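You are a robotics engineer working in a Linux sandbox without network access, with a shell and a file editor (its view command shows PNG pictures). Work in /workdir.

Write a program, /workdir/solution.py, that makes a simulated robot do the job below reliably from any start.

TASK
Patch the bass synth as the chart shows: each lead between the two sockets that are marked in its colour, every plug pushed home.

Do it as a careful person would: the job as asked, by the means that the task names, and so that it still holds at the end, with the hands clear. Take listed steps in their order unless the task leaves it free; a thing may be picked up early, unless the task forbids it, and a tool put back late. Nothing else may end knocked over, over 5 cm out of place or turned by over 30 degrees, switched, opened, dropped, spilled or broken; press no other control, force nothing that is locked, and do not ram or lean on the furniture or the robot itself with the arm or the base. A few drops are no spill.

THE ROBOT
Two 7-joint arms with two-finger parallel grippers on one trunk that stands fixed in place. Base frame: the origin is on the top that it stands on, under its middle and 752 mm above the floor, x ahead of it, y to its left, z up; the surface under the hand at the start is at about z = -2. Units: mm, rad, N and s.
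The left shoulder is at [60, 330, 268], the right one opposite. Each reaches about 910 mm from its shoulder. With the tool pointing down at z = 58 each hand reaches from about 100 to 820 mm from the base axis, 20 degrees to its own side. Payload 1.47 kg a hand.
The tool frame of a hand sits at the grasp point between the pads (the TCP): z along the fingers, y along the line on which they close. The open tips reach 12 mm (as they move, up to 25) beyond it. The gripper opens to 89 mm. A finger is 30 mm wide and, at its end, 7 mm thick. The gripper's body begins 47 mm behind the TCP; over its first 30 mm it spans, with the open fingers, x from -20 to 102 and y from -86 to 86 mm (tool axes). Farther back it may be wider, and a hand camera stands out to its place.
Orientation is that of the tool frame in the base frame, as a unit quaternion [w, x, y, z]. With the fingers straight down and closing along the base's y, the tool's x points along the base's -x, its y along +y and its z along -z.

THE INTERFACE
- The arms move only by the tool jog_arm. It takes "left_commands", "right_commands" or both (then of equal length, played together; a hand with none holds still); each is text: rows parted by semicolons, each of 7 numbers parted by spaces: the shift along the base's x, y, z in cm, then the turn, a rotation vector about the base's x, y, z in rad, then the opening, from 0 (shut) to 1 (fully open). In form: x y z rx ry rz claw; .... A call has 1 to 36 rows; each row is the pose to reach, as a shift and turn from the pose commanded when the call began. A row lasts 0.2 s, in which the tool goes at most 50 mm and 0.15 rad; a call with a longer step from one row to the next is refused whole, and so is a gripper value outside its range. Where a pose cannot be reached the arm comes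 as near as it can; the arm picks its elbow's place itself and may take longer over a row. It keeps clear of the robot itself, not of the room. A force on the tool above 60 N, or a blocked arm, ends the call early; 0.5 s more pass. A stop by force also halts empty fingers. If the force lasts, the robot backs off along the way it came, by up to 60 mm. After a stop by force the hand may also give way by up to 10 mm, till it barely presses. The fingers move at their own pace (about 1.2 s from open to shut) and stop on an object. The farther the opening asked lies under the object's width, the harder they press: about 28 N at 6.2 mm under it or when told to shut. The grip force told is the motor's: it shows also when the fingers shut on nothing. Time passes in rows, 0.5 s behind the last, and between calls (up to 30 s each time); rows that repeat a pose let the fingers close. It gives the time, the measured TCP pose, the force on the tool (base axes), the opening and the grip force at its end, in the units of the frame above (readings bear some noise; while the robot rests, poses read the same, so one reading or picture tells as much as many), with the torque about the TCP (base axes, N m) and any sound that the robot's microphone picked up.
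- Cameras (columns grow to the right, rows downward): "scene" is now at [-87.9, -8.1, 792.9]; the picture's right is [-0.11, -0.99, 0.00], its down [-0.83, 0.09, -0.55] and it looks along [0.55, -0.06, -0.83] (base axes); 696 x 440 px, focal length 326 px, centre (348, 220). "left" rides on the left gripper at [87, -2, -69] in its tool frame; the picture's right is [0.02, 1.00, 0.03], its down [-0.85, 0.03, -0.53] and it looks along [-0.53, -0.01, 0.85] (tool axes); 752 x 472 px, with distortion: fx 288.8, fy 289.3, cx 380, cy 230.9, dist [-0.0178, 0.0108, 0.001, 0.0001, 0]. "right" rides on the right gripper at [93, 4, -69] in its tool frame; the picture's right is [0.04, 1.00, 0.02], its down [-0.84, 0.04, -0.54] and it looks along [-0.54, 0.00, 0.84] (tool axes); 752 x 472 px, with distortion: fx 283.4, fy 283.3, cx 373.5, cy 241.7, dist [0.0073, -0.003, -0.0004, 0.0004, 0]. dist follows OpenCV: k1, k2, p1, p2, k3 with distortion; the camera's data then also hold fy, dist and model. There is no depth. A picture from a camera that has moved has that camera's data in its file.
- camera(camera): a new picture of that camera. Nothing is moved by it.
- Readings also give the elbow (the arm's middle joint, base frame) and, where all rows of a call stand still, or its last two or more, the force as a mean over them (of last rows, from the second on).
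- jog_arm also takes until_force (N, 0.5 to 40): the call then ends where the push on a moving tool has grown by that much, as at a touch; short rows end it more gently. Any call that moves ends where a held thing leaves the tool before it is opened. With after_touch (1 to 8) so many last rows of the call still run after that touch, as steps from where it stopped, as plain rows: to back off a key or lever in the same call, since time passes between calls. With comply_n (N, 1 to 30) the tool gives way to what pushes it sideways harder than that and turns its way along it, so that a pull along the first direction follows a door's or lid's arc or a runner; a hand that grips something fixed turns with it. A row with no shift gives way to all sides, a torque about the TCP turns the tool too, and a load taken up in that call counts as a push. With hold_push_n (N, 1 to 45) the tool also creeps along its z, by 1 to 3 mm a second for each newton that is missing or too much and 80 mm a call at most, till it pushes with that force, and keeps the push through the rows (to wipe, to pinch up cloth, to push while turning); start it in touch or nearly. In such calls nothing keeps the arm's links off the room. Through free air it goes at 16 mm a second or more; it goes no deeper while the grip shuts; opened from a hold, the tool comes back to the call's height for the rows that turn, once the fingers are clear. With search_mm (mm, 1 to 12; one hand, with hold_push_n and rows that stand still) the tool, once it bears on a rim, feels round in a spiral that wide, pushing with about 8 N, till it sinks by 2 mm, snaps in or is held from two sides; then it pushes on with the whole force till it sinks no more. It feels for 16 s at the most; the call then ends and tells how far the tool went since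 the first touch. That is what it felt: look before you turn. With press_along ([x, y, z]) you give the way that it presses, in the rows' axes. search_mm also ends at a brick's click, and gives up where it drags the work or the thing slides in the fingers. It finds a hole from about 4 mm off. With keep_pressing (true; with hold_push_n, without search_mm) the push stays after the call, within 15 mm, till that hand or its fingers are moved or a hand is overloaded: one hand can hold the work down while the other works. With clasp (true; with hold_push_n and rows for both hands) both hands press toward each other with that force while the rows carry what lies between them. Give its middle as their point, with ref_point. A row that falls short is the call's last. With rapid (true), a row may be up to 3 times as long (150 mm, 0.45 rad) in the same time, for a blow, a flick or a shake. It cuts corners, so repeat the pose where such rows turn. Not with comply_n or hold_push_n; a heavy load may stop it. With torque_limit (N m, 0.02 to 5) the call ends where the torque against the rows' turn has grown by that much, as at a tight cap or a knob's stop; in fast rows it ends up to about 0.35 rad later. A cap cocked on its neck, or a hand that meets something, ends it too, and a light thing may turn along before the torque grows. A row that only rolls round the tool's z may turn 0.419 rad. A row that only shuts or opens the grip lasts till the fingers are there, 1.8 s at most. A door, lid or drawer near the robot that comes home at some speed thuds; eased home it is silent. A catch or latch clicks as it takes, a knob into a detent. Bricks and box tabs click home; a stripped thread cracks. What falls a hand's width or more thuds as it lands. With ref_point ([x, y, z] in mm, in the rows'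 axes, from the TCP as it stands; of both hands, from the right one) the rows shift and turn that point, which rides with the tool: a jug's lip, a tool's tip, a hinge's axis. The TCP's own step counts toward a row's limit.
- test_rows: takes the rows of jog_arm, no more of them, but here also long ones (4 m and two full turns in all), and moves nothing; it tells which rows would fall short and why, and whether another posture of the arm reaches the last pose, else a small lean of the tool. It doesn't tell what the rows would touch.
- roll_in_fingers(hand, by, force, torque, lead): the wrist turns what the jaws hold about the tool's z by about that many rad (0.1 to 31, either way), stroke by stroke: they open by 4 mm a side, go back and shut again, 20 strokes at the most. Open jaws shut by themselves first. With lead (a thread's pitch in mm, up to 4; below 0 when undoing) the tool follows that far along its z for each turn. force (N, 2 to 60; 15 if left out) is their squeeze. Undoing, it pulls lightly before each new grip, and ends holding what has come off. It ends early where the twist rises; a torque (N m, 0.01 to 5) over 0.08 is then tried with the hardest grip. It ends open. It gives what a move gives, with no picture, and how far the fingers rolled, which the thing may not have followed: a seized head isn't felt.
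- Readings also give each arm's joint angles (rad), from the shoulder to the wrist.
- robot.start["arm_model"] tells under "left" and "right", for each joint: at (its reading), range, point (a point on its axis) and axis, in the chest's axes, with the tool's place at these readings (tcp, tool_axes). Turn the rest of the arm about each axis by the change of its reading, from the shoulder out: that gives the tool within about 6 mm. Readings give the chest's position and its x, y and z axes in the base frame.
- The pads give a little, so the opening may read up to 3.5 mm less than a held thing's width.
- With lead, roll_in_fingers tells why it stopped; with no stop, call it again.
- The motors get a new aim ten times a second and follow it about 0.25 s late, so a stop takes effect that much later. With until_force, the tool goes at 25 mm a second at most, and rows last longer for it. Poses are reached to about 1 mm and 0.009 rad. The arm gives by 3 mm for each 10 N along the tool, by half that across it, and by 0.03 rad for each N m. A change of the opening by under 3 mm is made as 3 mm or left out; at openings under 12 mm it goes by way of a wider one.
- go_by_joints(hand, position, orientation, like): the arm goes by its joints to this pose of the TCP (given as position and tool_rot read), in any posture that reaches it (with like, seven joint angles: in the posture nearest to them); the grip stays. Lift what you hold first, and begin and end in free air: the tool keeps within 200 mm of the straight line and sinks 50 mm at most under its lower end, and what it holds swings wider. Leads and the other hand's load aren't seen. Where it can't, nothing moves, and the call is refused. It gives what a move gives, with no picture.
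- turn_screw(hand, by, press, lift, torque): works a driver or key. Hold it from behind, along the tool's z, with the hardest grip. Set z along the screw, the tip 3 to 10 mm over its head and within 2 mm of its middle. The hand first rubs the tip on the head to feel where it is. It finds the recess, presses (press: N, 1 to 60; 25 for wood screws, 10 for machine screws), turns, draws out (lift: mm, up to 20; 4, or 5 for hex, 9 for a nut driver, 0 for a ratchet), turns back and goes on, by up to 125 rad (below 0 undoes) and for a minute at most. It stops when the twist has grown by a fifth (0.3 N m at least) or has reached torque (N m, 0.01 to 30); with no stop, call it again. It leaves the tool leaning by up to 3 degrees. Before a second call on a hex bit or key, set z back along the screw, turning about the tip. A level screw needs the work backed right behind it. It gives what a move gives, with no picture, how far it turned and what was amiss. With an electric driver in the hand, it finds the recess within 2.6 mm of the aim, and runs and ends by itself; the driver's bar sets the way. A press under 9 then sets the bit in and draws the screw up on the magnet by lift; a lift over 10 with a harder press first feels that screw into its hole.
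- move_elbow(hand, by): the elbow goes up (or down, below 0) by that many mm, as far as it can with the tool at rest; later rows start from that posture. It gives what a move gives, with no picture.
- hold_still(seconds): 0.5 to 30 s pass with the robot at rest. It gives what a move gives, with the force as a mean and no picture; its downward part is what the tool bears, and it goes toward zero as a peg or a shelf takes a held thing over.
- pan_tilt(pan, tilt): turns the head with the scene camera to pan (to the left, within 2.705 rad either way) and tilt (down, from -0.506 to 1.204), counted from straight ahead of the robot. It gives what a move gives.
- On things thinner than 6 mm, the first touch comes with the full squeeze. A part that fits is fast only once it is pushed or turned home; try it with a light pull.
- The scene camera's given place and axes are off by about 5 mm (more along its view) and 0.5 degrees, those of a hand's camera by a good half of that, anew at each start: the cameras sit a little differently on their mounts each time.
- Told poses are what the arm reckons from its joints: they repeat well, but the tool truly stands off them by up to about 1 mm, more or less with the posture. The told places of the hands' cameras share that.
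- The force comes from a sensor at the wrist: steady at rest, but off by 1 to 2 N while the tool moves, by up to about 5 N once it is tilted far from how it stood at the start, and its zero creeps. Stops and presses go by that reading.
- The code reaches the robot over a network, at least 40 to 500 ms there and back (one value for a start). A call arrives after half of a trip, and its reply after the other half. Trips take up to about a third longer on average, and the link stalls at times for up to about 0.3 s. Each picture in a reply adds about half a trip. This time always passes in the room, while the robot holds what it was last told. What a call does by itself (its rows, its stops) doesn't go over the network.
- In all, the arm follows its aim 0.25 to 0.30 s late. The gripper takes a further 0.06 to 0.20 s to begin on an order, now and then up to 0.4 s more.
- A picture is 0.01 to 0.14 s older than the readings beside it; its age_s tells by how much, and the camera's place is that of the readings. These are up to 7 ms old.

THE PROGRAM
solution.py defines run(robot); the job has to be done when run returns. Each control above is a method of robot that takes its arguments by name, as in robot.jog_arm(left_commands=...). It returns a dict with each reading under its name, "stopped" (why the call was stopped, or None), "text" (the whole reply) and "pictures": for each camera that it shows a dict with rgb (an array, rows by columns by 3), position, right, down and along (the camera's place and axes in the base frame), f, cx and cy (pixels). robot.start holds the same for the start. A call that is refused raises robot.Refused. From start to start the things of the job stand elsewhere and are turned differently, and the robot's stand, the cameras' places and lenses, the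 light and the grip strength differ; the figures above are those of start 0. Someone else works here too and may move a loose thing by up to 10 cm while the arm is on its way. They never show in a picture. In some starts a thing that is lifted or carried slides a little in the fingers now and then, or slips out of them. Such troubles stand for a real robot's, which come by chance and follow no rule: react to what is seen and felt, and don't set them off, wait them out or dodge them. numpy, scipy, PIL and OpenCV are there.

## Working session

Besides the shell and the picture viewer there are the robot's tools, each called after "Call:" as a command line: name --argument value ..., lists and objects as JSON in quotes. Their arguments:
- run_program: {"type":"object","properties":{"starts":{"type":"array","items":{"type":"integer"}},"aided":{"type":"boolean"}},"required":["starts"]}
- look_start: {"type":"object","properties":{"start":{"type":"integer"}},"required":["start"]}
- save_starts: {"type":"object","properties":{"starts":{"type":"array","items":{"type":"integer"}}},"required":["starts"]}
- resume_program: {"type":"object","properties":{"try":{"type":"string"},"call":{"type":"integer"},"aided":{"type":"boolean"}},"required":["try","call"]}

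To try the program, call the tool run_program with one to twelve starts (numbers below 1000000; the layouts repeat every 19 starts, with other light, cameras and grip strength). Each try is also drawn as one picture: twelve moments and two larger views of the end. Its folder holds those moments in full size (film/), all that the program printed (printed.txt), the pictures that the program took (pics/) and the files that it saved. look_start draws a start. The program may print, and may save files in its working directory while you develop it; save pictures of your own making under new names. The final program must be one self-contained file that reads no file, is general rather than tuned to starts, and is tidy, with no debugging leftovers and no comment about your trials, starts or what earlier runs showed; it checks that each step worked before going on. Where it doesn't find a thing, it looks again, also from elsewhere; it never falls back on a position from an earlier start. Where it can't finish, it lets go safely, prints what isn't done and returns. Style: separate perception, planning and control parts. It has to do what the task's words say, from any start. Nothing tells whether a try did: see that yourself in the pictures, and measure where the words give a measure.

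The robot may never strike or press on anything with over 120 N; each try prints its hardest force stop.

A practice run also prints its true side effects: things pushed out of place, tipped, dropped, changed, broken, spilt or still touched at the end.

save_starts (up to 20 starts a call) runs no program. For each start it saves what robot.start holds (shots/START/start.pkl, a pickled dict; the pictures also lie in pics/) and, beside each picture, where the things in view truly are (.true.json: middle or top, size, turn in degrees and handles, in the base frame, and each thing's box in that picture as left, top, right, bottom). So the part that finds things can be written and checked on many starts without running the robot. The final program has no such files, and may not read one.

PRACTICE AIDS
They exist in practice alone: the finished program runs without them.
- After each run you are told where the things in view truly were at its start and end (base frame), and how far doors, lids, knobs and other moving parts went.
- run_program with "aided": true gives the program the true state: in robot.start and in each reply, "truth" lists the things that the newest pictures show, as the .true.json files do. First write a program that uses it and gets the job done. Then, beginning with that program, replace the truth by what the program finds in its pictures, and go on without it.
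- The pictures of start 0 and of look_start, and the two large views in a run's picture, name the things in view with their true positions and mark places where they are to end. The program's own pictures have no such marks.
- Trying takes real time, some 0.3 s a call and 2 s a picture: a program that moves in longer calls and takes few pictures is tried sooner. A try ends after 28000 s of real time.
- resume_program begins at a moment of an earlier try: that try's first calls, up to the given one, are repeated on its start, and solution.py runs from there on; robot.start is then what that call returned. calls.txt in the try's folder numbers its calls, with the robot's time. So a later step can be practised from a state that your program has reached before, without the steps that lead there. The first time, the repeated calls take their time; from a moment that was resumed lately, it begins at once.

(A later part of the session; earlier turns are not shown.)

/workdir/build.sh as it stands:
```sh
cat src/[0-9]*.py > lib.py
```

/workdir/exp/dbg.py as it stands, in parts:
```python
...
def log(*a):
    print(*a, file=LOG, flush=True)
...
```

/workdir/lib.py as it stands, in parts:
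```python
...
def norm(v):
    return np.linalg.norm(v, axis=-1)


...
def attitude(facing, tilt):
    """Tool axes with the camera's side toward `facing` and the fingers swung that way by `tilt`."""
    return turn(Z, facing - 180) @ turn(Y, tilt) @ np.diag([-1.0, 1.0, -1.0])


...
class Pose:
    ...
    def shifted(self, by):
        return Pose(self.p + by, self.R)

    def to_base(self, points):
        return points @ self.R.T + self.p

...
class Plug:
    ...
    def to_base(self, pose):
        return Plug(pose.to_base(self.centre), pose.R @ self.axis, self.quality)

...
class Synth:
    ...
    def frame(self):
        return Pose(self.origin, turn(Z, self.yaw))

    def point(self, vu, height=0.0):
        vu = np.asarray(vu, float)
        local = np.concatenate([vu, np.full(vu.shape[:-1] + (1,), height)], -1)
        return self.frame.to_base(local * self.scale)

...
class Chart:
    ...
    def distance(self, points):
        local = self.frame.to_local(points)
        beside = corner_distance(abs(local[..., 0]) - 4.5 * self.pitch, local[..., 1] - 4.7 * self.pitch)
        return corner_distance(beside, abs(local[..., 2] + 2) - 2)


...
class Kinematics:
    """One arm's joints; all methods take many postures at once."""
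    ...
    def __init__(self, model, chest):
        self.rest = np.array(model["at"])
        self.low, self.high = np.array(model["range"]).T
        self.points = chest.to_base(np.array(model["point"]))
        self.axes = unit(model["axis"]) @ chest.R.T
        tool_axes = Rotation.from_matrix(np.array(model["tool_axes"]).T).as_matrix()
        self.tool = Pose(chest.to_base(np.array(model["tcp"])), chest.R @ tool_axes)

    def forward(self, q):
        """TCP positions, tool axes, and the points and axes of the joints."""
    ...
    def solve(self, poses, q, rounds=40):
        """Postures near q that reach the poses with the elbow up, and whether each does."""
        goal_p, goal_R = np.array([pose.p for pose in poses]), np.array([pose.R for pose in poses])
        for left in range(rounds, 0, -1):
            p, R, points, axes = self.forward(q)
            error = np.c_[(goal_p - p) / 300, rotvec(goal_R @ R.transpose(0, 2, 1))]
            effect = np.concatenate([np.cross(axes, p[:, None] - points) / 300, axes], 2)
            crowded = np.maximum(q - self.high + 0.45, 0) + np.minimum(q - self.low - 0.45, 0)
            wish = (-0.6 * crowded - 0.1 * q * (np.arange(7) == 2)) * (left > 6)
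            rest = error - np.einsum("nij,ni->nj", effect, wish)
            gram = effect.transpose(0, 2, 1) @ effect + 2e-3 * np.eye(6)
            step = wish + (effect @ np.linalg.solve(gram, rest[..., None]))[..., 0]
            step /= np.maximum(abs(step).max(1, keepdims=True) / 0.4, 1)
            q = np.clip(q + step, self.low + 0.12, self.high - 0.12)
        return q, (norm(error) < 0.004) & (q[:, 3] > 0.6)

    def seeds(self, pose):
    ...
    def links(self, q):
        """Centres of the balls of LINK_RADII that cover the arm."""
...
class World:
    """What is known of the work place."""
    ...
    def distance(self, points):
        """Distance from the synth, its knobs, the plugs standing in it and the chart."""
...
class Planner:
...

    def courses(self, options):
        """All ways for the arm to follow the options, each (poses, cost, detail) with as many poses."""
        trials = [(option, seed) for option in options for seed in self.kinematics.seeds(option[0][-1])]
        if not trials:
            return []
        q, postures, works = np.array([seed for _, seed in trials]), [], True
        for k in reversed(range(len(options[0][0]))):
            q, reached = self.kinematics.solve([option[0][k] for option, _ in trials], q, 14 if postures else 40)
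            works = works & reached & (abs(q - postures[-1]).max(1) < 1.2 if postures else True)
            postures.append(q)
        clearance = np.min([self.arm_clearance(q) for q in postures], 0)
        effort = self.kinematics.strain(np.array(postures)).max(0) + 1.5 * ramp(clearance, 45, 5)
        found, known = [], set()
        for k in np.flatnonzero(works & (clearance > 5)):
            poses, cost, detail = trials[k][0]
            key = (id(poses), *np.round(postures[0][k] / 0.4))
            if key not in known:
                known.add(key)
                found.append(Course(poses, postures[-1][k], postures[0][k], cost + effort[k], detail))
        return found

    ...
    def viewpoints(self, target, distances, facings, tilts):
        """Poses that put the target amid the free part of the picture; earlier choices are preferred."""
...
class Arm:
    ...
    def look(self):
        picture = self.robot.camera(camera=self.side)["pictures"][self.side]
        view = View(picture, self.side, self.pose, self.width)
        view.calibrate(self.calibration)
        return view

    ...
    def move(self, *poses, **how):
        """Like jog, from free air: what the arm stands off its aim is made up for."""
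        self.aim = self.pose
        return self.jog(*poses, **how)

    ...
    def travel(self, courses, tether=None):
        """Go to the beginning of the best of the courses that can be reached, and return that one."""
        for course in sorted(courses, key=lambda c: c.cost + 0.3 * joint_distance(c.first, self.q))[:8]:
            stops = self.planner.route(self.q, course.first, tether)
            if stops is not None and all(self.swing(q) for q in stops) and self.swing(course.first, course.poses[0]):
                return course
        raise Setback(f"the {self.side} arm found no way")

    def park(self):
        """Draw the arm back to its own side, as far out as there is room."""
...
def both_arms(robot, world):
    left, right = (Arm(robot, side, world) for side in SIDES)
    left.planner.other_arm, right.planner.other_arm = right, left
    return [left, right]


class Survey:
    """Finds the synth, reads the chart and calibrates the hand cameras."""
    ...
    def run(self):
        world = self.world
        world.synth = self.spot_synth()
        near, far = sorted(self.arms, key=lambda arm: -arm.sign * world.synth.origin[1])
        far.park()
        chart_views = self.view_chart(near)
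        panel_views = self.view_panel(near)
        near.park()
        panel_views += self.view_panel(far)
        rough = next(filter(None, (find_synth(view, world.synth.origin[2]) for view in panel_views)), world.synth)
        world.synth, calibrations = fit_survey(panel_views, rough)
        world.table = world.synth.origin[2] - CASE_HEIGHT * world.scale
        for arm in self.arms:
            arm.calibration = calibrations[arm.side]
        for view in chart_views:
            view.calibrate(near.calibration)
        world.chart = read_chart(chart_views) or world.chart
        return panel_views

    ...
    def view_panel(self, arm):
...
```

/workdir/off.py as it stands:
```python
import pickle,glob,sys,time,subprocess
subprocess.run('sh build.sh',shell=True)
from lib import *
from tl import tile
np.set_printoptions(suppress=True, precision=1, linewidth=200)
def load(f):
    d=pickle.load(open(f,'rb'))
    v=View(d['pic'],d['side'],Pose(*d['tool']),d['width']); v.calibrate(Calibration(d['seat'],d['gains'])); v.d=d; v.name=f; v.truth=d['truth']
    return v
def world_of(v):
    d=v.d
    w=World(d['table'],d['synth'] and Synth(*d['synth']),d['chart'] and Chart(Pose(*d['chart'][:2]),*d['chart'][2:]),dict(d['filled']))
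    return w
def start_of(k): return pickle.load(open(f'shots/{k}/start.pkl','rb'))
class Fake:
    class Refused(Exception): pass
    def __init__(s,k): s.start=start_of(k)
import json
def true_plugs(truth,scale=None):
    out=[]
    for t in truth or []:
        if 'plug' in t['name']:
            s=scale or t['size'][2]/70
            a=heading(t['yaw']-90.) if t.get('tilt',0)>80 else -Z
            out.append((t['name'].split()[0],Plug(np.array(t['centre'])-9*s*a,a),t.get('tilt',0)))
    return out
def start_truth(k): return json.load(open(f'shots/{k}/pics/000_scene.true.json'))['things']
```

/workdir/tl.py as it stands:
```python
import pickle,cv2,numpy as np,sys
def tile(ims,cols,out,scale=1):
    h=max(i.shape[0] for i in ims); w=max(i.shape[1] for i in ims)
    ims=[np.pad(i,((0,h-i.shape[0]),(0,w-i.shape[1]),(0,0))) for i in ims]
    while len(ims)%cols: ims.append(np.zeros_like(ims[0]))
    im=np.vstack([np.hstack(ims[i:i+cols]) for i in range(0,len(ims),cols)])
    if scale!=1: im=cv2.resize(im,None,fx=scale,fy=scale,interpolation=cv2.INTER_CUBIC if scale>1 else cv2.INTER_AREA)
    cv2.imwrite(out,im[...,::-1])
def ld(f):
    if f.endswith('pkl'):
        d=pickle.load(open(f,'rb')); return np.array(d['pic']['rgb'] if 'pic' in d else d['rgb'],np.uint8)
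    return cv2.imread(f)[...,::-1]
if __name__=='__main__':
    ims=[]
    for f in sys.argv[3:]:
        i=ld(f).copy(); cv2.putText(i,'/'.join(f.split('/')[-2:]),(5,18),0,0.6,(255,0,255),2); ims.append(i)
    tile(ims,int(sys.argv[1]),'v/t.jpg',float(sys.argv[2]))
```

```bash
cd /workdir && python3 - <<'E'
s=open('src/20_kin.py').read()
s=s.replace('''        self.tool = Pose(chest.to_base(np.array(model["tcp"])), chest.R @ tool_axes)
''','''        self.tool = Pose(chest.to_base(np.array(model["tcp"])), chest.R @ tool_axes)
        self.least_swing = min(self.rest[0], 0.3)
''')
s=s.replace('''            rest = error - np.einsum("nij,ni->nj", effect, wish)
            gram = effect.transpose(0, 2, 1) @ effect + 2e-3 * np.eye(6)
            step = wish + (effect @ np.linalg.solve(gram, rest[..., None]))[..., 0]
            step /= np.maximum(abs(step).max(1, keepdims=True) / 0.4, 1)
            q = np.clip(q + step, self.low + 0.12, self.high - 0.12)
        return q, (norm(error) < 0.004) & (q[:, 3] > 0.6)
''','''            step = self._step(effect, error, wish)
            barred = q[:, 0] + step[:, 0] < self.least_swing
            if barred.any():
                effect[:, 0], wish[:, 0] = 0, self.least_swing - q[:, 0]
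                step[barred] = self._step(effect[barred], error[barred], wish[barred])
            q = np.clip(q + step, self.low + 0.12, self.high - 0.12)
        return q, (norm(error) < 0.004) & (q[:, 3] > 0.6)

    @staticmethod
    def _step(effect, error, wish):
        rest = error - np.einsum("nij,ni->nj", effect, wish)
        gram = effect.transpose(0, 2, 1) @ effect + 2e-3 * np.eye(6)
        step = wish + (effect @ np.linalg.solve(gram, rest[..., None]))[..., 0]
        return step / np.maximum(abs(step).max(1, keepdims=True) / 0.4, 1)
''')
s=s.replace('''    def courses(self, options):''','''    def limit_swing(self):
        """The shoulder turns outward only as far as its housing stays clear of the chart."""
        swings = np.arange(0.4, -1.6, -0.05)
        housings = self.kinematics.links(np.outer(swings, np.eye(7)[0]))[:, -4:]
        clear = self.world.chart.distance(housings).min(1) > Kinematics.LINK_RADII[-1] + 22
        self.kinematics.least_swing = swings[max(np.cumprod(clear).sum() - 1, 0)]

    def courses(self, options):''')
open('src/20_kin.py','w').write(s)
s=open('src/40_survey.py').read()
s=s.replace('''        panel_views = self.view_panel(near)
''','''        for arm in self.arms:
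            arm.planner.limit_swing()
        panel_views = self.view_panel(near)
''')
open('src/40_survey.py','w').write(s)
E
cat > exp/e5.py <<'E'
def run(robot):
    world = World(0.0)
    arms = both_arms(robot, world)
    Survey(robot, arms, world).run()
    print(world.synth.origin, '%.1f %.3f %.1f'%(world.synth.yaw,world.scale,world.table), world.chart.frame.p, [round(float(a.kinematics.least_swing),2) for a in arms])
    log(world.chart.patch)
    for arm in sorted(arms,key=lambda a:a.parked):
      try:
        c=world.synth.point([-60,arm.sign*290],-62)
        for dx in (0,1):
            arm.travel(arm.planner.viewpoints(c+np.array([0,arm.sign*(80*dx-40),0]),[360,330],arm.sign*np.array([90,110,70,130]),[17,8]))
            v=arm.look()
        c=world.synth.point([-220,arm.sign*330],-62); c[0]=240; c[1]=arm.sign*(540 if arm.sign>0 else 620)
        arm.travel(arm.planner.courses([([Pose(c+Z*150,attitude(f,0)),Pose(c+Z*20,attitude(f,0))],0,None) for f in (90,180,-90)]))
        R=arm.pose.R
        arm.move(Pose(c+Z*34,R),opening=14)
        arm.move(Pose(c+Z*16,R),step=1.5,until_force=3)
        print('touch %.1f'%(arm.pose.p[2]-world.table))
        arm.move(arm.pose.shifted(Z*150),opening=89)
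      except Setback as e: print(e)
      arm.park()
E
cat > mk.sh <<'E'
sh build.sh; cat lib.py $1 exp/dbg.py > solution.py; python3 -m py_compile solution.py
E
sh mk.sh exp/e5.py
cat > t1.py <<'E'
from off import *
for k in range(19):
    s=start_of(k); print(k,np.array(s['left_joint angles']),s['left_position'],np.array(s['right_joint angles']),s['right_position'])
E
python3 t1.py
```

```text
0 [ 0.5  0.1  0.2  1.6 -0.   1.4 -2.5] [462.5, 14.2, 337.3] [-1.1 -0.4  0.8  2.1  0.3  1.3  2.7] [452.4, -420.9, 279.2]
1 [ 1.  -0.4 -0.5  2.1 -0.2  1.4 -2.6] [416.2, 201.0, 318.1] [-0.7  0.7  1.   1.4 -0.6  1.4 -2.8] [665.0, -329.9, 216.6]
2 [ 1.  -0.6 -0.6  2.2 -0.3  1.4 -2.6] [397.4, 237.0, 310.9] [ 1.  -0.4 -0.4  2.1 -0.1  1.5 -2.4] [368.2, -131.3, 348.6]
3 [ 0.8 -0.3 -0.2  2.1 -0.1  1.3 -2.5] [379.6, 97.0, 296.7] [ 1.5 -0.9 -0.8  2.1 -0.6  1.7 -2.3] [377.1, -268.3, 352.7]
4 [ 1.1 -0.8 -0.4  2.2 -0.3  1.7 -2.4] [318.1, 227.1, 368.1] [ 0.5 -0.1 -0.   2.1 -0.   1.2 -2.6] [449.7, -110.3, 259.2]
5 [ 0.8 -0.3 -0.2  2.  -0.   1.4 -2.5] [381.4, 89.4, 326.4] [ 1.1 -0.5 -0.4  2.2 -0.2  1.4 -2.4] [354.0, -167.3, 322.7]
6 [ 1.4 -0.9 -0.7  2.1 -0.6  1.8 -2.3] [370.7, 278.5, 369.0] [-0.6  0.6  0.9  1.4 -0.5  1.3 -2.9] [665.2, -330.5, 216.5]
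7 [ 0.8  0.1  0.1  1.8 -0.   1.3 -2.3] [389.1, -40.3, 296.3] [-1.1 -0.2  0.8  2.   0.1  1.3  2.7] [478.0, -459.3, 311.3]
8 [ 1.  -0.7 -0.6  2.3 -0.4  1.5 -2.6] [371.5, 276.3, 323.9] [-0.6  0.6  0.9  1.4 -0.5  1.3 -2.9] [665.3, -329.2, 216.4]
9 [ 1.  -0.4 -0.3  2.1 -0.1  1.5 -2.4] [367.1, 135.8, 350.8] [ 1.2 -0.4 -0.7  2.1 -0.2  1.3 -2.6] [428.0, -178.4, 285.9]
10 [ 0.7 -0.2  0.   2.1  0.   1.3 -2.5] [384.4, 74.1, 293.4] [ 1.1 -0.6 -0.6  2.1 -0.3  1.6 -2.5] [388.0, -253.6, 351.4]
11 [ 0.5  0.2  0.2  1.7 -0.   1.2 -2.4] [462.5, -21.5, 258.0] [ 1.2 -1.  -0.7  2.4 -0.6  1.6 -2.4] [348.7, -303.8, 299.3]
12 [ 1.1 -0.6 -0.5  2.2 -0.2  1.5 -2.4] [352.4, 169.7, 344.2] [ 1.1 -0.5 -0.4  2.2 -0.2  1.4 -2.4] [360.8, -151.7, 329.4]
13 [ 0.9 -0.3 -0.2  2.  -0.1  1.4 -2.5] [378.2, 101.1, 341.2] [ 1.1 -0.7 -0.6  2.3 -0.4  1.5 -2.5] [373.0, -273.6, 298.9]
14 [ 1.1 -0.5 -0.4  2.2 -0.2  1.5 -2.4] [356.9, 160.7, 335.4] [ 1.  -0.4 -0.3  2.1 -0.1  1.4 -2.4] [372.9, -120.5, 327.5]
15 [ 0.6 -0.2  0.   2.   0.   1.4 -2.5] [386.3, 65.7, 322.6] [ 1.1 -0.5 -0.7  2.2 -0.3  1.4 -2.5] [402.9, -227.5, 297.9]
16 [ 0.5  0.1  0.2  1.8 -0.   1.2 -2.5] [462.5, 18.6, 265.3] [ 1.  -1.1 -0.4  2.6 -0.4  1.6 -2.4] [273.9, -280.0, 277.3]
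17 [ 0.7 -0.2  0.   2.   0.   1.3 -2.5] [386.0, 65.2, 301.3] [ 1.1 -0.6 -0.7  2.3 -0.4  1.4 -2.5] [392.3, -245.0, 298.0]
18 [ 1.2 -0.5 -0.7  2.1 -0.3  1.4 -2.5] [414.8, 206.9, 314.4] [ 1.  -0.4 -0.4  2.2 -0.2  1.4 -2.4] [365.4, -140.6, 324.0]
```

Call:
run_program --starts '[0,1,2,3,4,6,8,9,10,11]' --aided true

```text
start 0: the program ran to its end; ended at 89 s after 44 calls; force stops 0; side effects: none; picture: runs/012_start0/film.png
truly, at the start (base frame, mm): red patch lead middle [561.0, -459.0, 4.0]; red jack plug middle [467.0, -547.0, 5.0], turned -56.0 degrees; red jack plug middle [444.0, -513.0, 5.0], turned -56.0 degrees; yellow patch lead middle [577.0, -353.0, 3.0]; yellow jack plug middle [455.0, -305.0, 5.0], turned -126.0 degrees; yellow jack plug middle [480.0, -271.0, 5.0], turned -128.0 degrees; green patch lead middle [522.0, -392.0, 2.0]; green jack plug middle [396.0, -422.0, 5.0], turned -88.0 degrees; green jack plug middle [394.0, -382.0, 5.0], turned -87.0 degrees; blue patch lead middle [364.0, 285.0, 1.0]; blue jack plug middle [399.0, 161.0, 5.0], turned 4.0 degrees; blue jack plug middle [357.0, 158.0, 5.0], turned 2.0 degrees; orange patch lead middle [444.0, 286.0, 1.0]; orange jack plug middle [473.0, 160.0, 5.0], turned 1.0 degrees; orange jack plug middle [431.0, 159.0, 5.0], turned -1.0 degrees; purple patch lead middle [578.0, 285.0, 1.0]
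truly, at the end (base frame, mm): red patch lead middle [561.0, -459.0, 4.0]; red jack plug middle [467.0, -547.0, 5.0], turned -56.0 degrees; red jack plug middle [444.0, -513.0, 5.0], turned -56.0 degrees; yellow patch lead middle [577.0, -353.0, 3.0]; yellow jack plug middle [455.0, -305.0, 5.0], turned -126.0 degrees; yellow jack plug middle [480.0, -271.0, 5.0], turned -128.0 degrees; green patch lead middle [522.0, -392.0, 2.0]; green jack plug middle [396.0, -422.0, 5.0], turned -88.0 degrees; green jack plug middle [394.0, -382.0, 5.0], turned -87.0 degrees; blue patch lead middle [364.0, 285.0, 1.0]; blue jack plug middle [399.0, 161.0, 5.0], turned 4.0 degrees; blue jack plug middle [357.0, 158.0, 5.0], turned 2.0 degrees; orange patch lead middle [444.0, 286.0, 1.0]; orange jack plug middle [473.0, 160.0, 5.0], turned 1.0 degrees; orange jack plug middle [431.0, 159.0, 5.0], turned -1.0 degrees; purple patch lead middle [578.0, 285.0, 1.0]
[528.4 -67.1  59.7] -2.0 0.994 -1.9 [280.9   5.8  77.1] [-0.25, -1.55]
touch 15.9
touch 25.0
real 104 s, cpu 7 s

start 1: the program ran to its end; ended at 86 s after 44 calls; force stops 0; side effects: none; picture: runs/012_start1/film.png
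truly, at the start (base frame, mm): red patch lead middle [496.0, -439.0, -6.0]; red jack plug middle [377.0, -389.0, -2.0], turned -124.0 degrees; red jack plug middle [400.0, -355.0, -2.0], turned -126.0 degrees; yellow patch lead middle [512.0, -193.0, -6.0]; yellow jack plug middle [386.0, -225.0, -2.0], turned -88.0 degrees; yellow jack plug middle [384.0, -183.0, -2.0], turned -90.0 degrees; green patch lead middle [523.0, -294.0, -6.0]; green jack plug middle [395.0, -302.0, -2.0], turned -98.0 degrees; green jack plug middle [400.0, -261.0, -2.0], turned -100.0 degrees; blue patch lead middle [355.0, 409.0, -6.0]; blue jack plug middle [385.0, 284.0, -2.0], turned 2.0 degrees; blue jack plug middle [344.0, 282.0, -2.0], turned 0.0 degrees; orange patch lead middle [436.0, 420.0, -6.0]; orange jack plug middle [461.0, 293.0, -2.0], turned 0.0 degrees; orange jack plug middle [420.0, 293.0, -2.0], turned -2.0 degrees; purple patch lead middle [559.0, 393.0, -6.0]
truly, at the end (base frame, mm): red patch lead middle [496.0, -439.0, -6.0]; red jack plug middle [377.0, -389.0, -2.0], turned -124.0 degrees; red jack plug middle [400.0, -355.0, -2.0], turned -126.0 degrees; yellow patch lead middle [512.0, -193.0, -6.0]; yellow jack plug middle [386.0, -225.0, -2.0], turned -88.0 degrees; yellow jack plug middle [384.0, -183.0, -2.0], turned -90.0 degrees; green patch lead middle [523.0, -294.0, -6.0]; green jack plug middle [395.0, -302.0, -2.0], turned -98.0 degrees; green jack plug middle [400.0, -261.0, -2.0], turned -100.0 degrees; blue patch lead middle [355.0, 409.0, -6.0]; blue jack plug middle [385.0, 284.0, -2.0], turned 2.0 degrees; blue jack plug middle [344.0, 282.0, -2.0], turned 0.0 degrees; orange patch lead middle [436.0, 420.0, -6.0]; orange jack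 plug middle [461.0, 293.0, -2.0], turned 0.0 degrees; orange jack plug middle [420.0, 293.0, -2.0], turned -2.0 degrees; purple patch lead middle [559.0, 393.0, -6.0]
[525.8  33.2  52.5] -10.0 0.988 -8.7 [240.9  40.5  71.8] [0.3, -1.55]
touch 17.1
touch 25.4
real 102 s, cpu 9 s

start 2: the program ran to its end; ended at 74 s after 44 calls; force stops 0; side effects: none; picture: runs/012_start2/film.png
truly, at the start (base frame, mm): red patch lead middle [632.0, -335.0, -2.0]; red jack plug middle [507.0, -357.0, 2.0], turned -92.0 degrees; red jack plug middle [508.0, -316.0, 2.0], turned -93.0 degrees; yellow patch lead middle [579.0, -130.0, 6.0]; yellow jack plug middle [463.0, -183.0, 2.0], turned -76.0 degrees; yellow jack plug middle [454.0, -145.0, 2.0], turned -76.0 degrees; green patch lead middle [547.0, -247.0, -2.0]; green jack plug middle [425.0, -286.0, 2.0], turned -84.0 degrees; green jack plug middle [421.0, -245.0, 2.0], turned -86.0 degrees; blue patch lead middle [355.0, 400.0, -2.0]; blue jack plug middle [379.0, 275.0, 2.0], turned -1.0 degrees; blue jack plug middle [338.0, 275.0, 2.0], turned -3.0 degrees; orange patch lead middle [428.0, 443.0, -2.0]; orange jack plug middle [451.0, 318.0, 2.0], turned -2.0 degrees; orange jack plug middle [410.0, 319.0, 2.0], turned -3.0 degrees; purple patch lead middle [596.0, 445.0, -2.0]
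truly, at the end (base frame, mm): red patch lead middle [632.0, -335.0, -2.0]; red jack plug middle [507.0, -357.0, 2.0], turned -92.0 degrees; red jack plug middle [508.0, -316.0, 2.0], turned -93.0 degrees; yellow patch lead middle [579.0, -130.0, 6.0]; yellow jack plug middle [463.0, -183.0, 2.0], turned -76.0 degrees; yellow jack plug middle [454.0, -145.0, 2.0], turned -76.0 degrees; green patch lead middle [547.0, -247.0, -2.0]; green jack plug middle [425.0, -286.0, 2.0], turned -84.0 degrees; green jack plug middle [421.0, -245.0, 2.0], turned -86.0 degrees; blue patch lead middle [355.0, 400.0, -2.0]; blue jack plug middle [379.0, 275.0, 2.0], turned -1.0 degrees; blue jack plug middle [338.0, 275.0, 2.0], turned -3.0 degrees; orange patch lead middle [428.0, 443.0, -2.0]; orange jack plug middle [451.0, 318.0, 2.0], turned -2.0 degrees; orange jack plug middle [410.0, 319.0, 2.0], turned -3.0 degrees; purple patch lead middle [596.0, 445.0, -2.0]
[578.3  58.5  54. ] 3.9 0.944 -4.6 [288.6 -28.2  74.7] [-1.55, -0.45]
touch 15.7
touch 25.3
real 91 s, cpu 8 s

start 3: the program ran to its end; ended at 87 s after 44 calls; force stops 0; side effects: none; picture: runs/012_start3/film.png
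truly, at the start (base frame, mm): red patch lead middle [535.0, -410.0, 3.0]; red jack plug middle [431.0, -488.0, 6.0], turned -65.0 degrees; red jack plug middle [412.0, -451.0, 6.0], turned -67.0 degrees; yellow patch lead middle [538.0, -265.0, 5.0]; yellow jack plug middle [411.0, -293.0, 6.0], turned -91.0 degrees; yellow jack plug middle [411.0, -250.0, 6.0], turned -93.0 degrees; green patch lead middle [538.0, -315.0, 3.0]; green jack plug middle [429.0, -385.0, 6.0], turned -68.0 degrees; green jack plug middle [414.0, -348.0, 6.0], turned -68.0 degrees; blue patch lead middle [376.0, 340.0, 4.0]; blue jack plug middle [365.0, 211.0, 6.0], turned -16.0 degrees; blue jack plug middle [325.0, 222.0, 6.0], turned -17.0 degrees; orange patch lead middle [410.0, 335.0, 4.0]; orange jack plug middle [450.0, 211.0, 6.0], turned 6.0 degrees; orange jack plug middle [410.0, 207.0, 6.0], turned 6.0 degrees; purple patch lead middle [535.0, 353.0, 3.0]
truly, at the end (base frame, mm): red patch lead middle [535.0, -410.0, 3.0]; red jack plug middle [431.0, -488.0, 6.0], turned -65.0 degrees; red jack plug middle [412.0, -451.0, 6.0], turned -67.0 degrees; yellow patch lead middle [538.0, -265.0, 5.0]; yellow jack plug middle [411.0, -293.0, 6.0], turned -91.0 degrees; yellow jack plug middle [411.0, -250.0, 6.0], turned -93.0 degrees; green patch lead middle [538.0, -315.0, 3.0]; green jack plug middle [429.0, -385.0, 6.0], turned -68.0 degrees; green jack plug middle [414.0, -348.0, 6.0], turned -68.0 degrees; blue patch lead middle [376.0, 340.0, 4.0]; blue jack plug middle [365.0, 211.0, 6.0], turned -16.0 degrees; blue jack plug middle [325.0, 222.0, 6.0], turned -17.0 degrees; orange patch lead middle [410.0, 335.0, 4.0]; orange jack plug middle [450.0, 211.0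, 6.0], turned 6.0 degrees; orange jack plug middle [410.0, 207.0, 6.0], turned 6.0 degrees; purple patch lead middle [535.0, 353.0, 3.0]
[549.3 -24.1  64.1] -0.3 1.014 1.2 [269.3 -61.6  81.3] [-1.55, -0.4]
touch 23.7
touch 24.5
real 100 s, cpu 7 s

start 4: the program ran to its end; ended at 84 s after 40 calls; force stops 0; side effects: none; picture: runs/012_start4/film.png
truly, at the start (base frame, mm): red patch lead middle [549.0, -273.0, -4.0]; red jack plug middle [435.0, -337.0, 0.0], turned -72.0 degrees; red jack plug middle [421.0, -298.0, 0.0], turned -74.0 degrees; yellow patch lead middle [539.0, -126.0, -4.0]; yellow jack plug middle [409.0, -143.0, 0.0], turned -94.0 degrees; yellow jack plug middle [412.0, -100.0, 0.0], turned -97.0 degrees; green patch lead middle [592.0, -179.0, -1.0]; green jack plug middle [468.0, -223.0, 0.0], turned -82.0 degrees; green jack plug middle [463.0, -183.0, 0.0], turned -83.0 degrees; blue patch lead middle [390.0, 464.0, -4.0]; blue jack plug middle [392.0, 333.0, 0.0], turned -10.0 degrees; blue jack plug middle [352.0, 340.0, 0.0], turned -12.0 degrees; orange patch lead middle [446.0, 495.0, -2.0]; orange jack plug middle [473.0, 367.0, 0.0], turned 0.0 degrees; orange jack plug middle [432.0, 366.0, 0.0], turned 0.0 degrees; purple patch lead middle [522.0, 482.0, -3.0]
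truly, at the end (base frame, mm): red patch lead middle [549.0, -273.0, -4.0]; red jack plug middle [435.0, -337.0, 0.0], turned -72.0 degrees; red jack plug middle [421.0, -298.0, 0.0], turned -74.0 degrees; yellow patch lead middle [539.0, -126.0, -4.0]; yellow jack plug middle [409.0, -143.0, 0.0], turned -94.0 degrees; yellow jack plug middle [412.0, -100.0, 0.0], turned -97.0 degrees; green patch lead middle [592.0, -179.0, -1.0]; green jack plug middle [468.0, -223.0, 0.0], turned -82.0 degrees; green jack plug middle [463.0, -183.0, 0.0], turned -83.0 degrees; blue patch lead middle [390.0, 464.0, -4.0]; blue jack plug middle [392.0, 333.0, 0.0], turned -10.0 degrees; blue jack plug middle [352.0, 340.0, 0.0], turned -12.0 degrees; orange patch lead middle [446.0, 495.0, -2.0]; orange jack plug middle [473.0, 367.0, 0.0], turned 0.0 degrees; orange jack plug middle [432.0, 366.0, 0.0], turned 0.0 degrees; purple patch lead middle [522.0, 482.0, -3.0]
[504.1  86.9  57.9] -5.5 1.051 -7.3 [236.1  14.4  75.6] [0.1, -0.05]
touch 16.1
the left arm found no way
real 101 s, cpu 8 s

start 6: the program crashed; ended at 37 s after 14 calls; force stops 0; side effects: none; picture: runs/012_start6/film.png
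truly, at the start (base frame, mm): red patch lead middle [469.0, -263.0, -2.0]; red jack plug middle [357.0, -331.0, 1.0], turned -70.0 degrees; red jack plug middle [343.0, -291.0, 1.0], turned -71.0 degrees; yellow patch lead middle [529.0, -124.0, -3.0]; yellow jack plug middle [403.0, -156.0, 1.0], turned -87.0 degrees; yellow jack plug middle [400.0, -115.0, 1.0], turned -89.0 degrees; green patch lead middle [519.0, -184.0, -2.0]; green jack plug middle [398.0, -233.0, 1.0], turned -80.0 degrees; green jack plug middle [391.0, -192.0, 1.0], turned -80.0 degrees; blue patch lead middle [270.0, 518.0, -3.0]; blue jack plug middle [331.0, 403.0, 1.0], turned 17.0 degrees; blue jack plug middle [291.0, 390.0, 1.0], turned 15.0 degrees; orange patch lead middle [378.0, 492.0, -3.0]; orange jack plug middle [414.0, 366.0, 1.0], turned 5.0 degrees; orange jack plug middle [372.0, 363.0, 1.0], turned 2.0 degrees; purple patch lead middle [510.0, 491.0, -3.0]
truly, at the end (base frame, mm): red patch lead middle [469.0, -263.0, -2.0]; red jack plug middle [357.0, -331.0, 1.0], turned -70.0 degrees; red jack plug middle [343.0, -291.0, 1.0], turned -71.0 degrees; yellow patch lead middle [529.0, -124.0, -3.0]; yellow jack plug middle [403.0, -156.0, 1.0], turned -87.0 degrees; yellow jack plug middle [400.0, -115.0, 1.0], turned -89.0 degrees; green patch lead middle [519.0, -184.0, -2.0]; green jack plug middle [398.0, -233.0, 1.0], turned -80.0 degrees; green jack plug middle [391.0, -192.0, 1.0], turned -80.0 degrees; blue patch lead middle [270.0, 518.0, -3.0]; blue jack plug middle [331.0, 403.0, 1.0], turned 17.0 degrees; blue jack plug middle [291.0, 390.0, 1.0], turned 15.0 degrees; orange patch lead middle [378.0, 492.0, -3.0]; orange jack plug middle [414.0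, 366.0, 1.0], turned 5.0 degrees; orange jack plug middle [372.0, 363.0, 1.0], turned 2.0 degrees; purple patch lead middle [510.0, 491.0, -3.0]
Traceback (most recent call last):
  File "solution.py", line 931, in run
    _run(Spy(robot))
    ~~~~^^^^^^^^^^^^
  File "solution.py", line 868, in run
    Survey(robot, arms, world).run()
    ~~~~~~~~~~~~~~~~~~~~~~~~~~~~~~^^
  File "solution.py", line 811, in run
    world.synth, calibrations = fit_survey(panel_views, rough)
                                ~~~~~~~~~~^^^^^^^^^^^^^^^^^^^^
  File "solution.py", line 354, in fit_survey
    raise Setback("the sockets did not show in enough pictures")
<run_path>.Setback: the sockets did not show in enough pictures

start 8: the program ran to its end; ended at 80 s after 36 calls; force stops 0; side effects: none; picture: runs/012_start8/film.png
truly, at the start (base frame, mm): red patch lead middle [549.0, -287.0, 3.0]; red jack plug middle [420.0, -290.0, 6.0], turned -101.0 degrees; red jack plug middle [428.0, -249.0, 6.0], turned -102.0 degrees; yellow patch lead middle [575.0, -89.0, 3.0]; yellow jack plug middle [447.0, -98.0, 6.0], turned -98.0 degrees; yellow jack plug middle [453.0, -58.0, 6.0], turned -99.0 degrees; green patch lead middle [543.0, -166.0, 3.0]; green jack plug middle [416.0, -186.0, 6.0], turned -93.0 degrees; green jack plug middle [419.0, -144.0, 6.0], turned -95.0 degrees; blue patch lead middle [368.0, 547.0, 2.0]; blue jack plug middle [373.0, 419.0, 6.0], turned -9.0 degrees; blue jack plug middle [332.0, 425.0, 6.0], turned -11.0 degrees; orange patch lead middle [417.0, 537.0, 5.0]; orange jack plug middle [452.0, 414.0, 6.0], turned 4.0 degrees; orange jack plug middle [412.0, 411.0, 6.0], turned 4.0 degrees; purple patch lead middle [622.0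, 493.0, 3.0]
truly, at the end (base frame, mm): red patch lead middle [549.0, -287.0, 3.0]; red jack plug middle [420.0, -290.0, 6.0], turned -101.0 degrees; red jack plug middle [428.0, -249.0, 6.0], turned -102.0 degrees; yellow patch lead middle [575.0, -89.0, 3.0]; yellow jack plug middle [447.0, -98.0, 6.0], turned -98.0 degrees; yellow jack plug middle [453.0, -58.0, 6.0], turned -99.0 degrees; green patch lead middle [543.0, -166.0, 3.0]; green jack plug middle [416.0, -186.0, 6.0], turned -93.0 degrees; green jack plug middle [419.0, -144.0, 6.0], turned -95.0 degrees; blue patch lead middle [368.0, 547.0, 2.0]; blue jack plug middle [373.0, 419.0, 6.0], turned -9.0 degrees; blue jack plug middle [332.0, 425.0, 6.0], turned -11.0 degrees; orange patch lead middle [417.0, 537.0, 5.0]; orange jack plug middle [452.0, 414.0, 6.0], turned 4.0 degrees; orange jack plug middle [412.0, 411.0, 6.0], turned 4.0 degrees; purple patch lead middle [622.0, 493.0, 3.0]
[489.4 148.1  59.1] -8.3 0.967 -0.9 [239.7  38.9  81. ] [0.35, -1.55]
touch 16.9
the left arm found no way
real 98 s, cpu 11 s

start 9: the program ran to its end; ended at 101 s after 44 calls; force stops 0; side effects: none; picture: runs/012_start9/film.png
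truly, at the start (base frame, mm): red patch lead middle [425.0, -356.0, 0.0]; red jack plug middle [313.0, -419.0, 3.0], turned -69.0 degrees; red jack plug middle [298.0, -382.0, 3.0], turned -69.0 degrees; yellow patch lead middle [506.0, -272.0, 1.0]; yellow jack plug middle [381.0, -236.0, 3.0], turned -121.0 degrees; yellow jack plug middle [402.0, -200.0, 3.0], turned -122.0 degrees; green patch lead middle [520.0, -319.0, 1.0]; green jack plug middle [392.0, -328.0, 3.0], turned -98.0 degrees; green jack plug middle [396.0, -290.0, 3.0], turned -96.0 degrees; blue patch lead middle [350.0, 341.0, 0.0]; blue jack plug middle [401.0, 223.0, 3.0], turned 12.0 degrees; blue jack plug middle [360.0, 214.0, 3.0], turned 9.0 degrees; orange patch lead middle [471.0, 388.0, 0.0]; orange jack plug middle [484.0, 260.0, 3.0], turned -6.0 degrees; orange jack plug middle [444.0, 264.0, 3.0], turned -7.0 degrees; purple patch lead middle [553.0, 380.0, 0.0]
truly, at the end (base frame, mm): red patch lead middle [425.0, -356.0, 0.0]; red jack plug middle [313.0, -419.0, 3.0], turned -69.0 degrees; red jack plug middle [298.0, -382.0, 3.0], turned -69.0 degrees; yellow patch lead middle [506.0, -272.0, 1.0]; yellow jack plug middle [381.0, -236.0, 3.0], turned -121.0 degrees; yellow jack plug middle [402.0, -200.0, 3.0], turned -122.0 degrees; green patch lead middle [520.0, -319.0, 1.0]; green jack plug middle [392.0, -328.0, 3.0], turned -98.0 degrees; green jack plug middle [396.0, -290.0, 3.0], turned -96.0 degrees; blue patch lead middle [350.0, 341.0, 0.0]; blue jack plug middle [401.0, 223.0, 3.0], turned 12.0 degrees; blue jack plug middle [360.0, 214.0, 3.0], turned 9.0 degrees; orange patch lead middle [471.0, 388.0, 0.0]; orange jack plug middle [484.0, 260.0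, 3.0], turned -6.0 degrees; orange jack plug middle [444.0, 264.0, 3.0], turned -7.0 degrees; purple patch lead middle [553.0, 380.0, 0.0]
[549.9 -16.8  57. ] -9.1 0.988 -4.3 [238.8  -8.9  74.6] [-0.35, 0.15]
touch 25.8
touch 16.3
real 113 s, cpu 8 s

start 10: the program ran to its end; ended at 85 s after 44 calls; force stops 0; side effects: none; picture: runs/012_start10/film.png
truly, at the start (base frame, mm): red patch lead middle [503.0, -422.0, -5.0]; red jack plug middle [375.0, -448.0, -1.0], turned -90.0 degrees; red jack plug middle [375.0, -405.0, -1.0], turned -93.0 degrees; yellow patch lead middle [555.0, -246.0, -5.0]; yellow jack plug middle [426.0, -268.0, -1.0], turned -92.0 degrees; yellow jack plug middle [427.0, -224.0, -1.0], turned -95.0 degrees; green patch lead middle [541.0, -304.0, -3.0]; green jack plug middle [416.0, -343.0, -1.0], turned -84.0 degrees; green jack plug middle [412.0, -303.0, -1.0], turned -84.0 degrees; blue patch lead middle [340.0, 411.0, -4.0]; blue jack plug middle [329.0, 282.0, -1.0], turned -15.0 degrees; blue jack plug middle [287.0, 292.0, -1.0], turned -19.0 degrees; orange patch lead middle [388.0, 380.0, -3.0]; orange jack plug middle [426.0, 255.0, -1.0], turned 6.0 degrees; orange jack plug middle [385.0, 251.0, -1.0], turned 6.0 degrees; purple patch lead middle [517.0, 382.0, -5.0]
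truly, at the end (base frame, mm): red patch lead middle [503.0, -422.0, -5.0]; red jack plug middle [375.0, -448.0, -1.0], turned -90.0 degrees; red jack plug middle [375.0, -405.0, -1.0], turned -93.0 degrees; yellow patch lead middle [555.0, -246.0, -5.0]; yellow jack plug middle [426.0, -268.0, -1.0], turned -92.0 degrees; yellow jack plug middle [427.0, -224.0, -1.0], turned -95.0 degrees; green patch lead middle [541.0, -304.0, -3.0]; green jack plug middle [416.0, -343.0, -1.0], turned -84.0 degrees; green jack plug middle [412.0, -303.0, -1.0], turned -84.0 degrees; blue patch lead middle [340.0, 411.0, -4.0]; blue jack plug middle [329.0, 282.0, -1.0], turned -15.0 degrees; blue jack plug middle [287.0, 292.0, -1.0], turned -19.0 degrees; orange patch lead middle [388.0, 380.0, -3.0]; orange jack plug middle [426.0, 255.0, -1.0], turned 6.0 degrees; orange jack plug middle [385.0, 251.0, -1.0], turned 6.0 degrees; purple patch lead middle [517.0, 382.0, -5.0]
[538.2   1.1  56.7] 10.5 1.025 -6.8 [251.7 -10.4  72.7] [-0.25, -0.4]
touch 24.3
touch 24.4
real 99 s, cpu 8 s

start 11: the program ran to its end; ended at 90 s after 38 calls; force stops 0; side effects: none; picture: runs/012_start11/film.png
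truly, at the start (base frame, mm): red patch lead middle [543.0, -577.0, -5.0]; red jack plug middle [416.0, -574.0, -1.0], turned -103.0 degrees; red jack plug middle [425.0, -534.0, -1.0], turned -105.0 degrees; yellow patch lead middle [513.0, -379.0, -5.0]; yellow jack plug middle [387.0, -393.0, -1.0], turned -96.0 degrees; yellow jack plug middle [391.0, -352.0, -1.0], turned -97.0 degrees; green patch lead middle [487.0, -447.0, -4.0]; green jack plug middle [361.0, -467.0, -1.0], turned -93.0 degrees; green jack plug middle [363.0, -425.0, -1.0], turned -94.0 degrees; blue patch lead middle [362.0, 190.0, -5.0]; blue jack plug middle [384.0, 64.0, -1.0], turned -2.0 degrees; blue jack plug middle [342.0, 66.0, -1.0], turned -4.0 degrees; orange patch lead middle [445.0, 240.0, -4.0]; orange jack plug middle [460.0, 114.0, -1.0], turned -3.0 degrees; orange jack plug middle [418.0, 116.0, -1.0], turned -6.0 degrees; purple patch lead middle [509.0, 214.0, -4.0]
truly, at the end (base frame, mm): red patch lead middle [543.0, -577.0, -5.0]; red jack plug middle [416.0, -574.0, -1.0], turned -103.0 degrees; red jack plug middle [425.0, -534.0, -1.0], turned -105.0 degrees; yellow patch lead middle [513.0, -379.0, -5.0]; yellow jack plug middle [387.0, -393.0, -1.0], turned -96.0 degrees; yellow jack plug middle [391.0, -352.0, -1.0], turned -97.0 degrees; green patch lead middle [487.0, -447.0, -4.0]; green jack plug middle [361.0, -467.0, -1.0], turned -93.0 degrees; green jack plug middle [363.0, -425.0, -1.0], turned -94.0 degrees; blue patch lead middle [362.0, 190.0, -5.0]; blue jack plug middle [384.0, 64.0, -1.0], turned -2.0 degrees; blue jack plug middle [342.0, 66.0, -1.0], turned -4.0 degrees; orange patch lead middle [445.0, 240.0, -4.0]; orange jack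 plug middle [460.0, 114.0, -1.0], turned -3.0 degrees; orange jack plug middle [418.0, 116.0, -1.0], turned -6.0 degrees; purple patch lead middle [509.0, 214.0, -4.0]
[ 474.  -166.3   50.6] -10.1 0.936 -7.5 [229.8  -1.6  72.2] [0.0, 0.15]
touch 15.9
the right arm found no way
real 104 s, cpu 10 s
```

```bash
cd /workdir && grep "leant\|REFUSED\|block" runs/012_*/log.txt | cut -c1-330; cut -c1-200 runs/012_start6/log.txt | grep -v pic; cut -c1-200 runs/012_start8/log.txt | grep -v pic;  python3 tl.py 3 0.6 runs/012_start6/v*.pkl
```

```text
#1 2.8 r swing<travel<park<run [339.7, -540.2, 339.8] F [-0.1, -0.2, 0.2] w 88.7 q [-0.6 -0.4  0.   2.1 -0.   1.4 -1.7] dq 0.03  
#2 5.8 l swing<travel<view_chart<run [397.6, 29.4, 200.2] F [-0.1, 0.5, -0.9] w 88.7 q [ 0.4  0.7  0.1  1.4  0.5  2.  -2.6] dq 0.05  
#4 9.2 l swing<travel<view_chart<run [392.4, 97.7, 215.3] F [0.5, 0.7, -1.6] w 88.7 q [ 0.3  0.4 -0.   1.8  0.6  1.8 -2.6] dq 0.03  
#6 16.4 l swing<travel<view_panel<run [472.4, 124.4, 205.7] F [0.0, 0.1, 0.1] w 88.7 q [ 0.6 -0.1 -0.2  2.3 -0.1  0.8 -2.9] dq 0.04  
#8 23.6 l swing<travel<view_panel<run [467.8, 154.7, 221.1] F [0.4, 0.1, -0.9] w 88.7 q [ 0.3 -0.2 -0.   2.3  0.4  0.9  1.7] dq 0.09  
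#10 26.5 l swing<travel<view_panel<run [453.4, 22.9, 210.0] F [-0.2, -0.4, 0.9] w 88.7 q [ 0.9  0.4 -0.   1.6 -0.4  1.5  2.3] dq 0.00  
#12 29.6 l swing<travel<view_panel<run [369.2, 87.3, 181.7] F [0.3, -0.5, 0.6] w 88.7 q [ 0.9 -0.3  0.   2.6 -0.8  0.8  1.8] dq 0.02  
#14 36.7 l swing<travel<park<run [340.1, 540.1, 339.9] F [-0.1, 0.2, 0.0] w 88.7 q [ 1.4 -1.5 -0.7  2.  -1.1  2.4 -2.6] dq 0.05  
#1 2.8 r swing<travel<park<run [339.5, -540.0, 340.2] F [0.0, 0.1, 0.0] w 88.9 q [-0.6 -0.4  0.   2.1  0.   1.4 -1.7] dq 0.02  
#2 5.3 l swing<travel<view_chart<run [414.0, 109.1, 199.2] F [-0.2, 0.1, 0.4] w 88.9 q [ 0.3  0.6  0.1  1.4  0.4  2.  -2.7] dq 0.05  
#4 7.5 l swing<travel<view_chart<run [409.2, 177.8, 214.2] F [0.0, -0.2, 0.6] w 88.9 q [ 0.3  0.4 -0.2  1.7  0.5  1.9 -2.7] dq 0.05  
#6 13.0 l swing<travel<view_panel<run [484.2, 150.1, 205.8] F [-0.3, 0.2, 0.2] w 88.9 q [ 0.6 -0.1 -0.2  2.3 -0.1  0.8 -2.9] dq 0.03  
#8 19.7 l swing<travel<view_panel<run [480.6, 180.6, 220.7] F [0.0, 0.1, 0.3] w 88.9 q [ 0.2 -0.1 -0.   2.2  0.4  1.   1.7] dq 0.12  
#10 22.0 l swing<travel<view_panel<run [465.8, 49.9, 210.3] F [-0.5, -0.4, 1.0] w 88.9 q [ 0.8  0.3 -0.   1.7 -0.4  1.5  2.3] dq 0.03  
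#12 24.5 l swing<travel<view_panel<run [380.8, 112.9, 181.3] F [-0.4, 0.0, 0.6] w 88.9 q [ 0.8 -0.3  0.   2.6 -0.8  0.8  1.8] dq 0.02  
#14 30.9 l swing<travel<park<run [339.6, 539.5, 339.8] F [-0.4, 0.1, 0.4] w 88.9 q [ 1.4 -1.6 -0.7  2.  -1.1  2.4 -2.6] dq 0.05  
#15 33.2 r swing<travel<view_panel<run [550.8, 70.0, 171.8] F [-0.4, -0.1, -0.3] w 88.9 q [ 0.5  0.7  0.   1.3  0.6  1.4 -2. ] dq 0.02  
#17 35.5 r swing<travel<view_panel<run [484.8, 150.4, 205.3] F [0.0, 0.0, -0.3] w 88.9 q [ 0.9  0.5  0.   1.5 -0.1  1.  -2.5] dq 0.00  
#19 42.3 r swing<travel<view_panel<run [480.4, 120.1, 221.1] F [-0.3, -0.2, -0.2] w 88.9 q [ 0.8  0.3 -0.1  1.7  0.3  0.9  2.2] dq 0.04  
#21 44.8 r swing<travel<view_panel<run [439.1, 203.0, 228.6] F [-0.4, 0.1, -0.4] w 88.9 q [ 1.1  0.8 -0.1  0.8 -0.2  1.6  1.9] dq 0.04  
#23 47.1 r swing<travel<view_panel<run [381.0, 187.6, 181.8] F [0.3, 0.1, 0.2] w 88.9 q [ 1.2  0.5 -0.   1.6 -0.7  1.1  1.9] dq 0.01  
{'red': [(0, 0), (0, 3)], 'purple': [(0, 1), (1, 1)], 'green': [(0, 2), (1, 4)], 'orange': [(0, 4), (1, 5)], 'blue': [(0, 5), (1, 6)], 'yellow': [(1, 0), (1, 2)]}
#25 51.5 r swing<travel<run<run [391.6, -14.8, 266.6] F [0.4, -0.6, 0.2] w 88.9 q [ 0.9  0.1 -0.   1.8 -0.2  1.5  2.5] dq 0.01  
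#27 53.2 r swing<travel<run<run [391.6, -94.5, 265.9] F [-0.1, -0.2, 0.2] w 88.9 q [ 0.8 -0.1 -0.1  2.  -0.2  1.4  2.4] dq 0.06  
#29 56.6 r swing<travel<run<run [239.1, -620.2, 149.4] F [-0.4, -0.1, 0.0] w 88.9 q [-1.  -0.3 -0.   2.6 -0.   0.9  2.1] dq 0.01  
#30 58.2 r run<run [240.7, -619.7, 32.2] F [-0.2, 0.1, 0.0] w 13.6 q [-1.   0.  -0.   2.7  0.   0.4  2.1]   
#31 61.4 r run<run [240.3, -619.9, 16.0] F [-0.3, -0.2, 0.1] w 13.6 q [-1.   0.1 -0.   2.7 -0.   0.4  2.1]  {'until_force': 3} 
#32 63.5 r run<run [239.7, -619.9, 166.4] F [-0.2, 0.1, 0.0] w 88.9 q [-1.  -0.4 -0.   2.6 -0.   0.9  2.1]   
#33 65.2 r swing<travel<park<run [340.7, -539.9, 340.6] F [-0.3, 0.1, 0.2] w 88.9 q [-0.6 -0.4  0.   2.1 -0.   1.4  2.5] dq 0.01  
#34 71.3 l swing<travel<run<run [472.8, 327.6, 267.0] F [-0.8, -0.2, 0.6] w 88.9 q [ 0.4 -0.2 -0.2  2.1 -0.3  1.3  1.9] dq 0.05  
#36 80.0 l swing<travel<park<run [340.1, 540.4, 339.4] F [-0.1, -0.4, 0.4] w 88.9 q [ 1.4 -1.6 -0.7  2.  -1.1  2.4 -2.6] dq 0.05  
```

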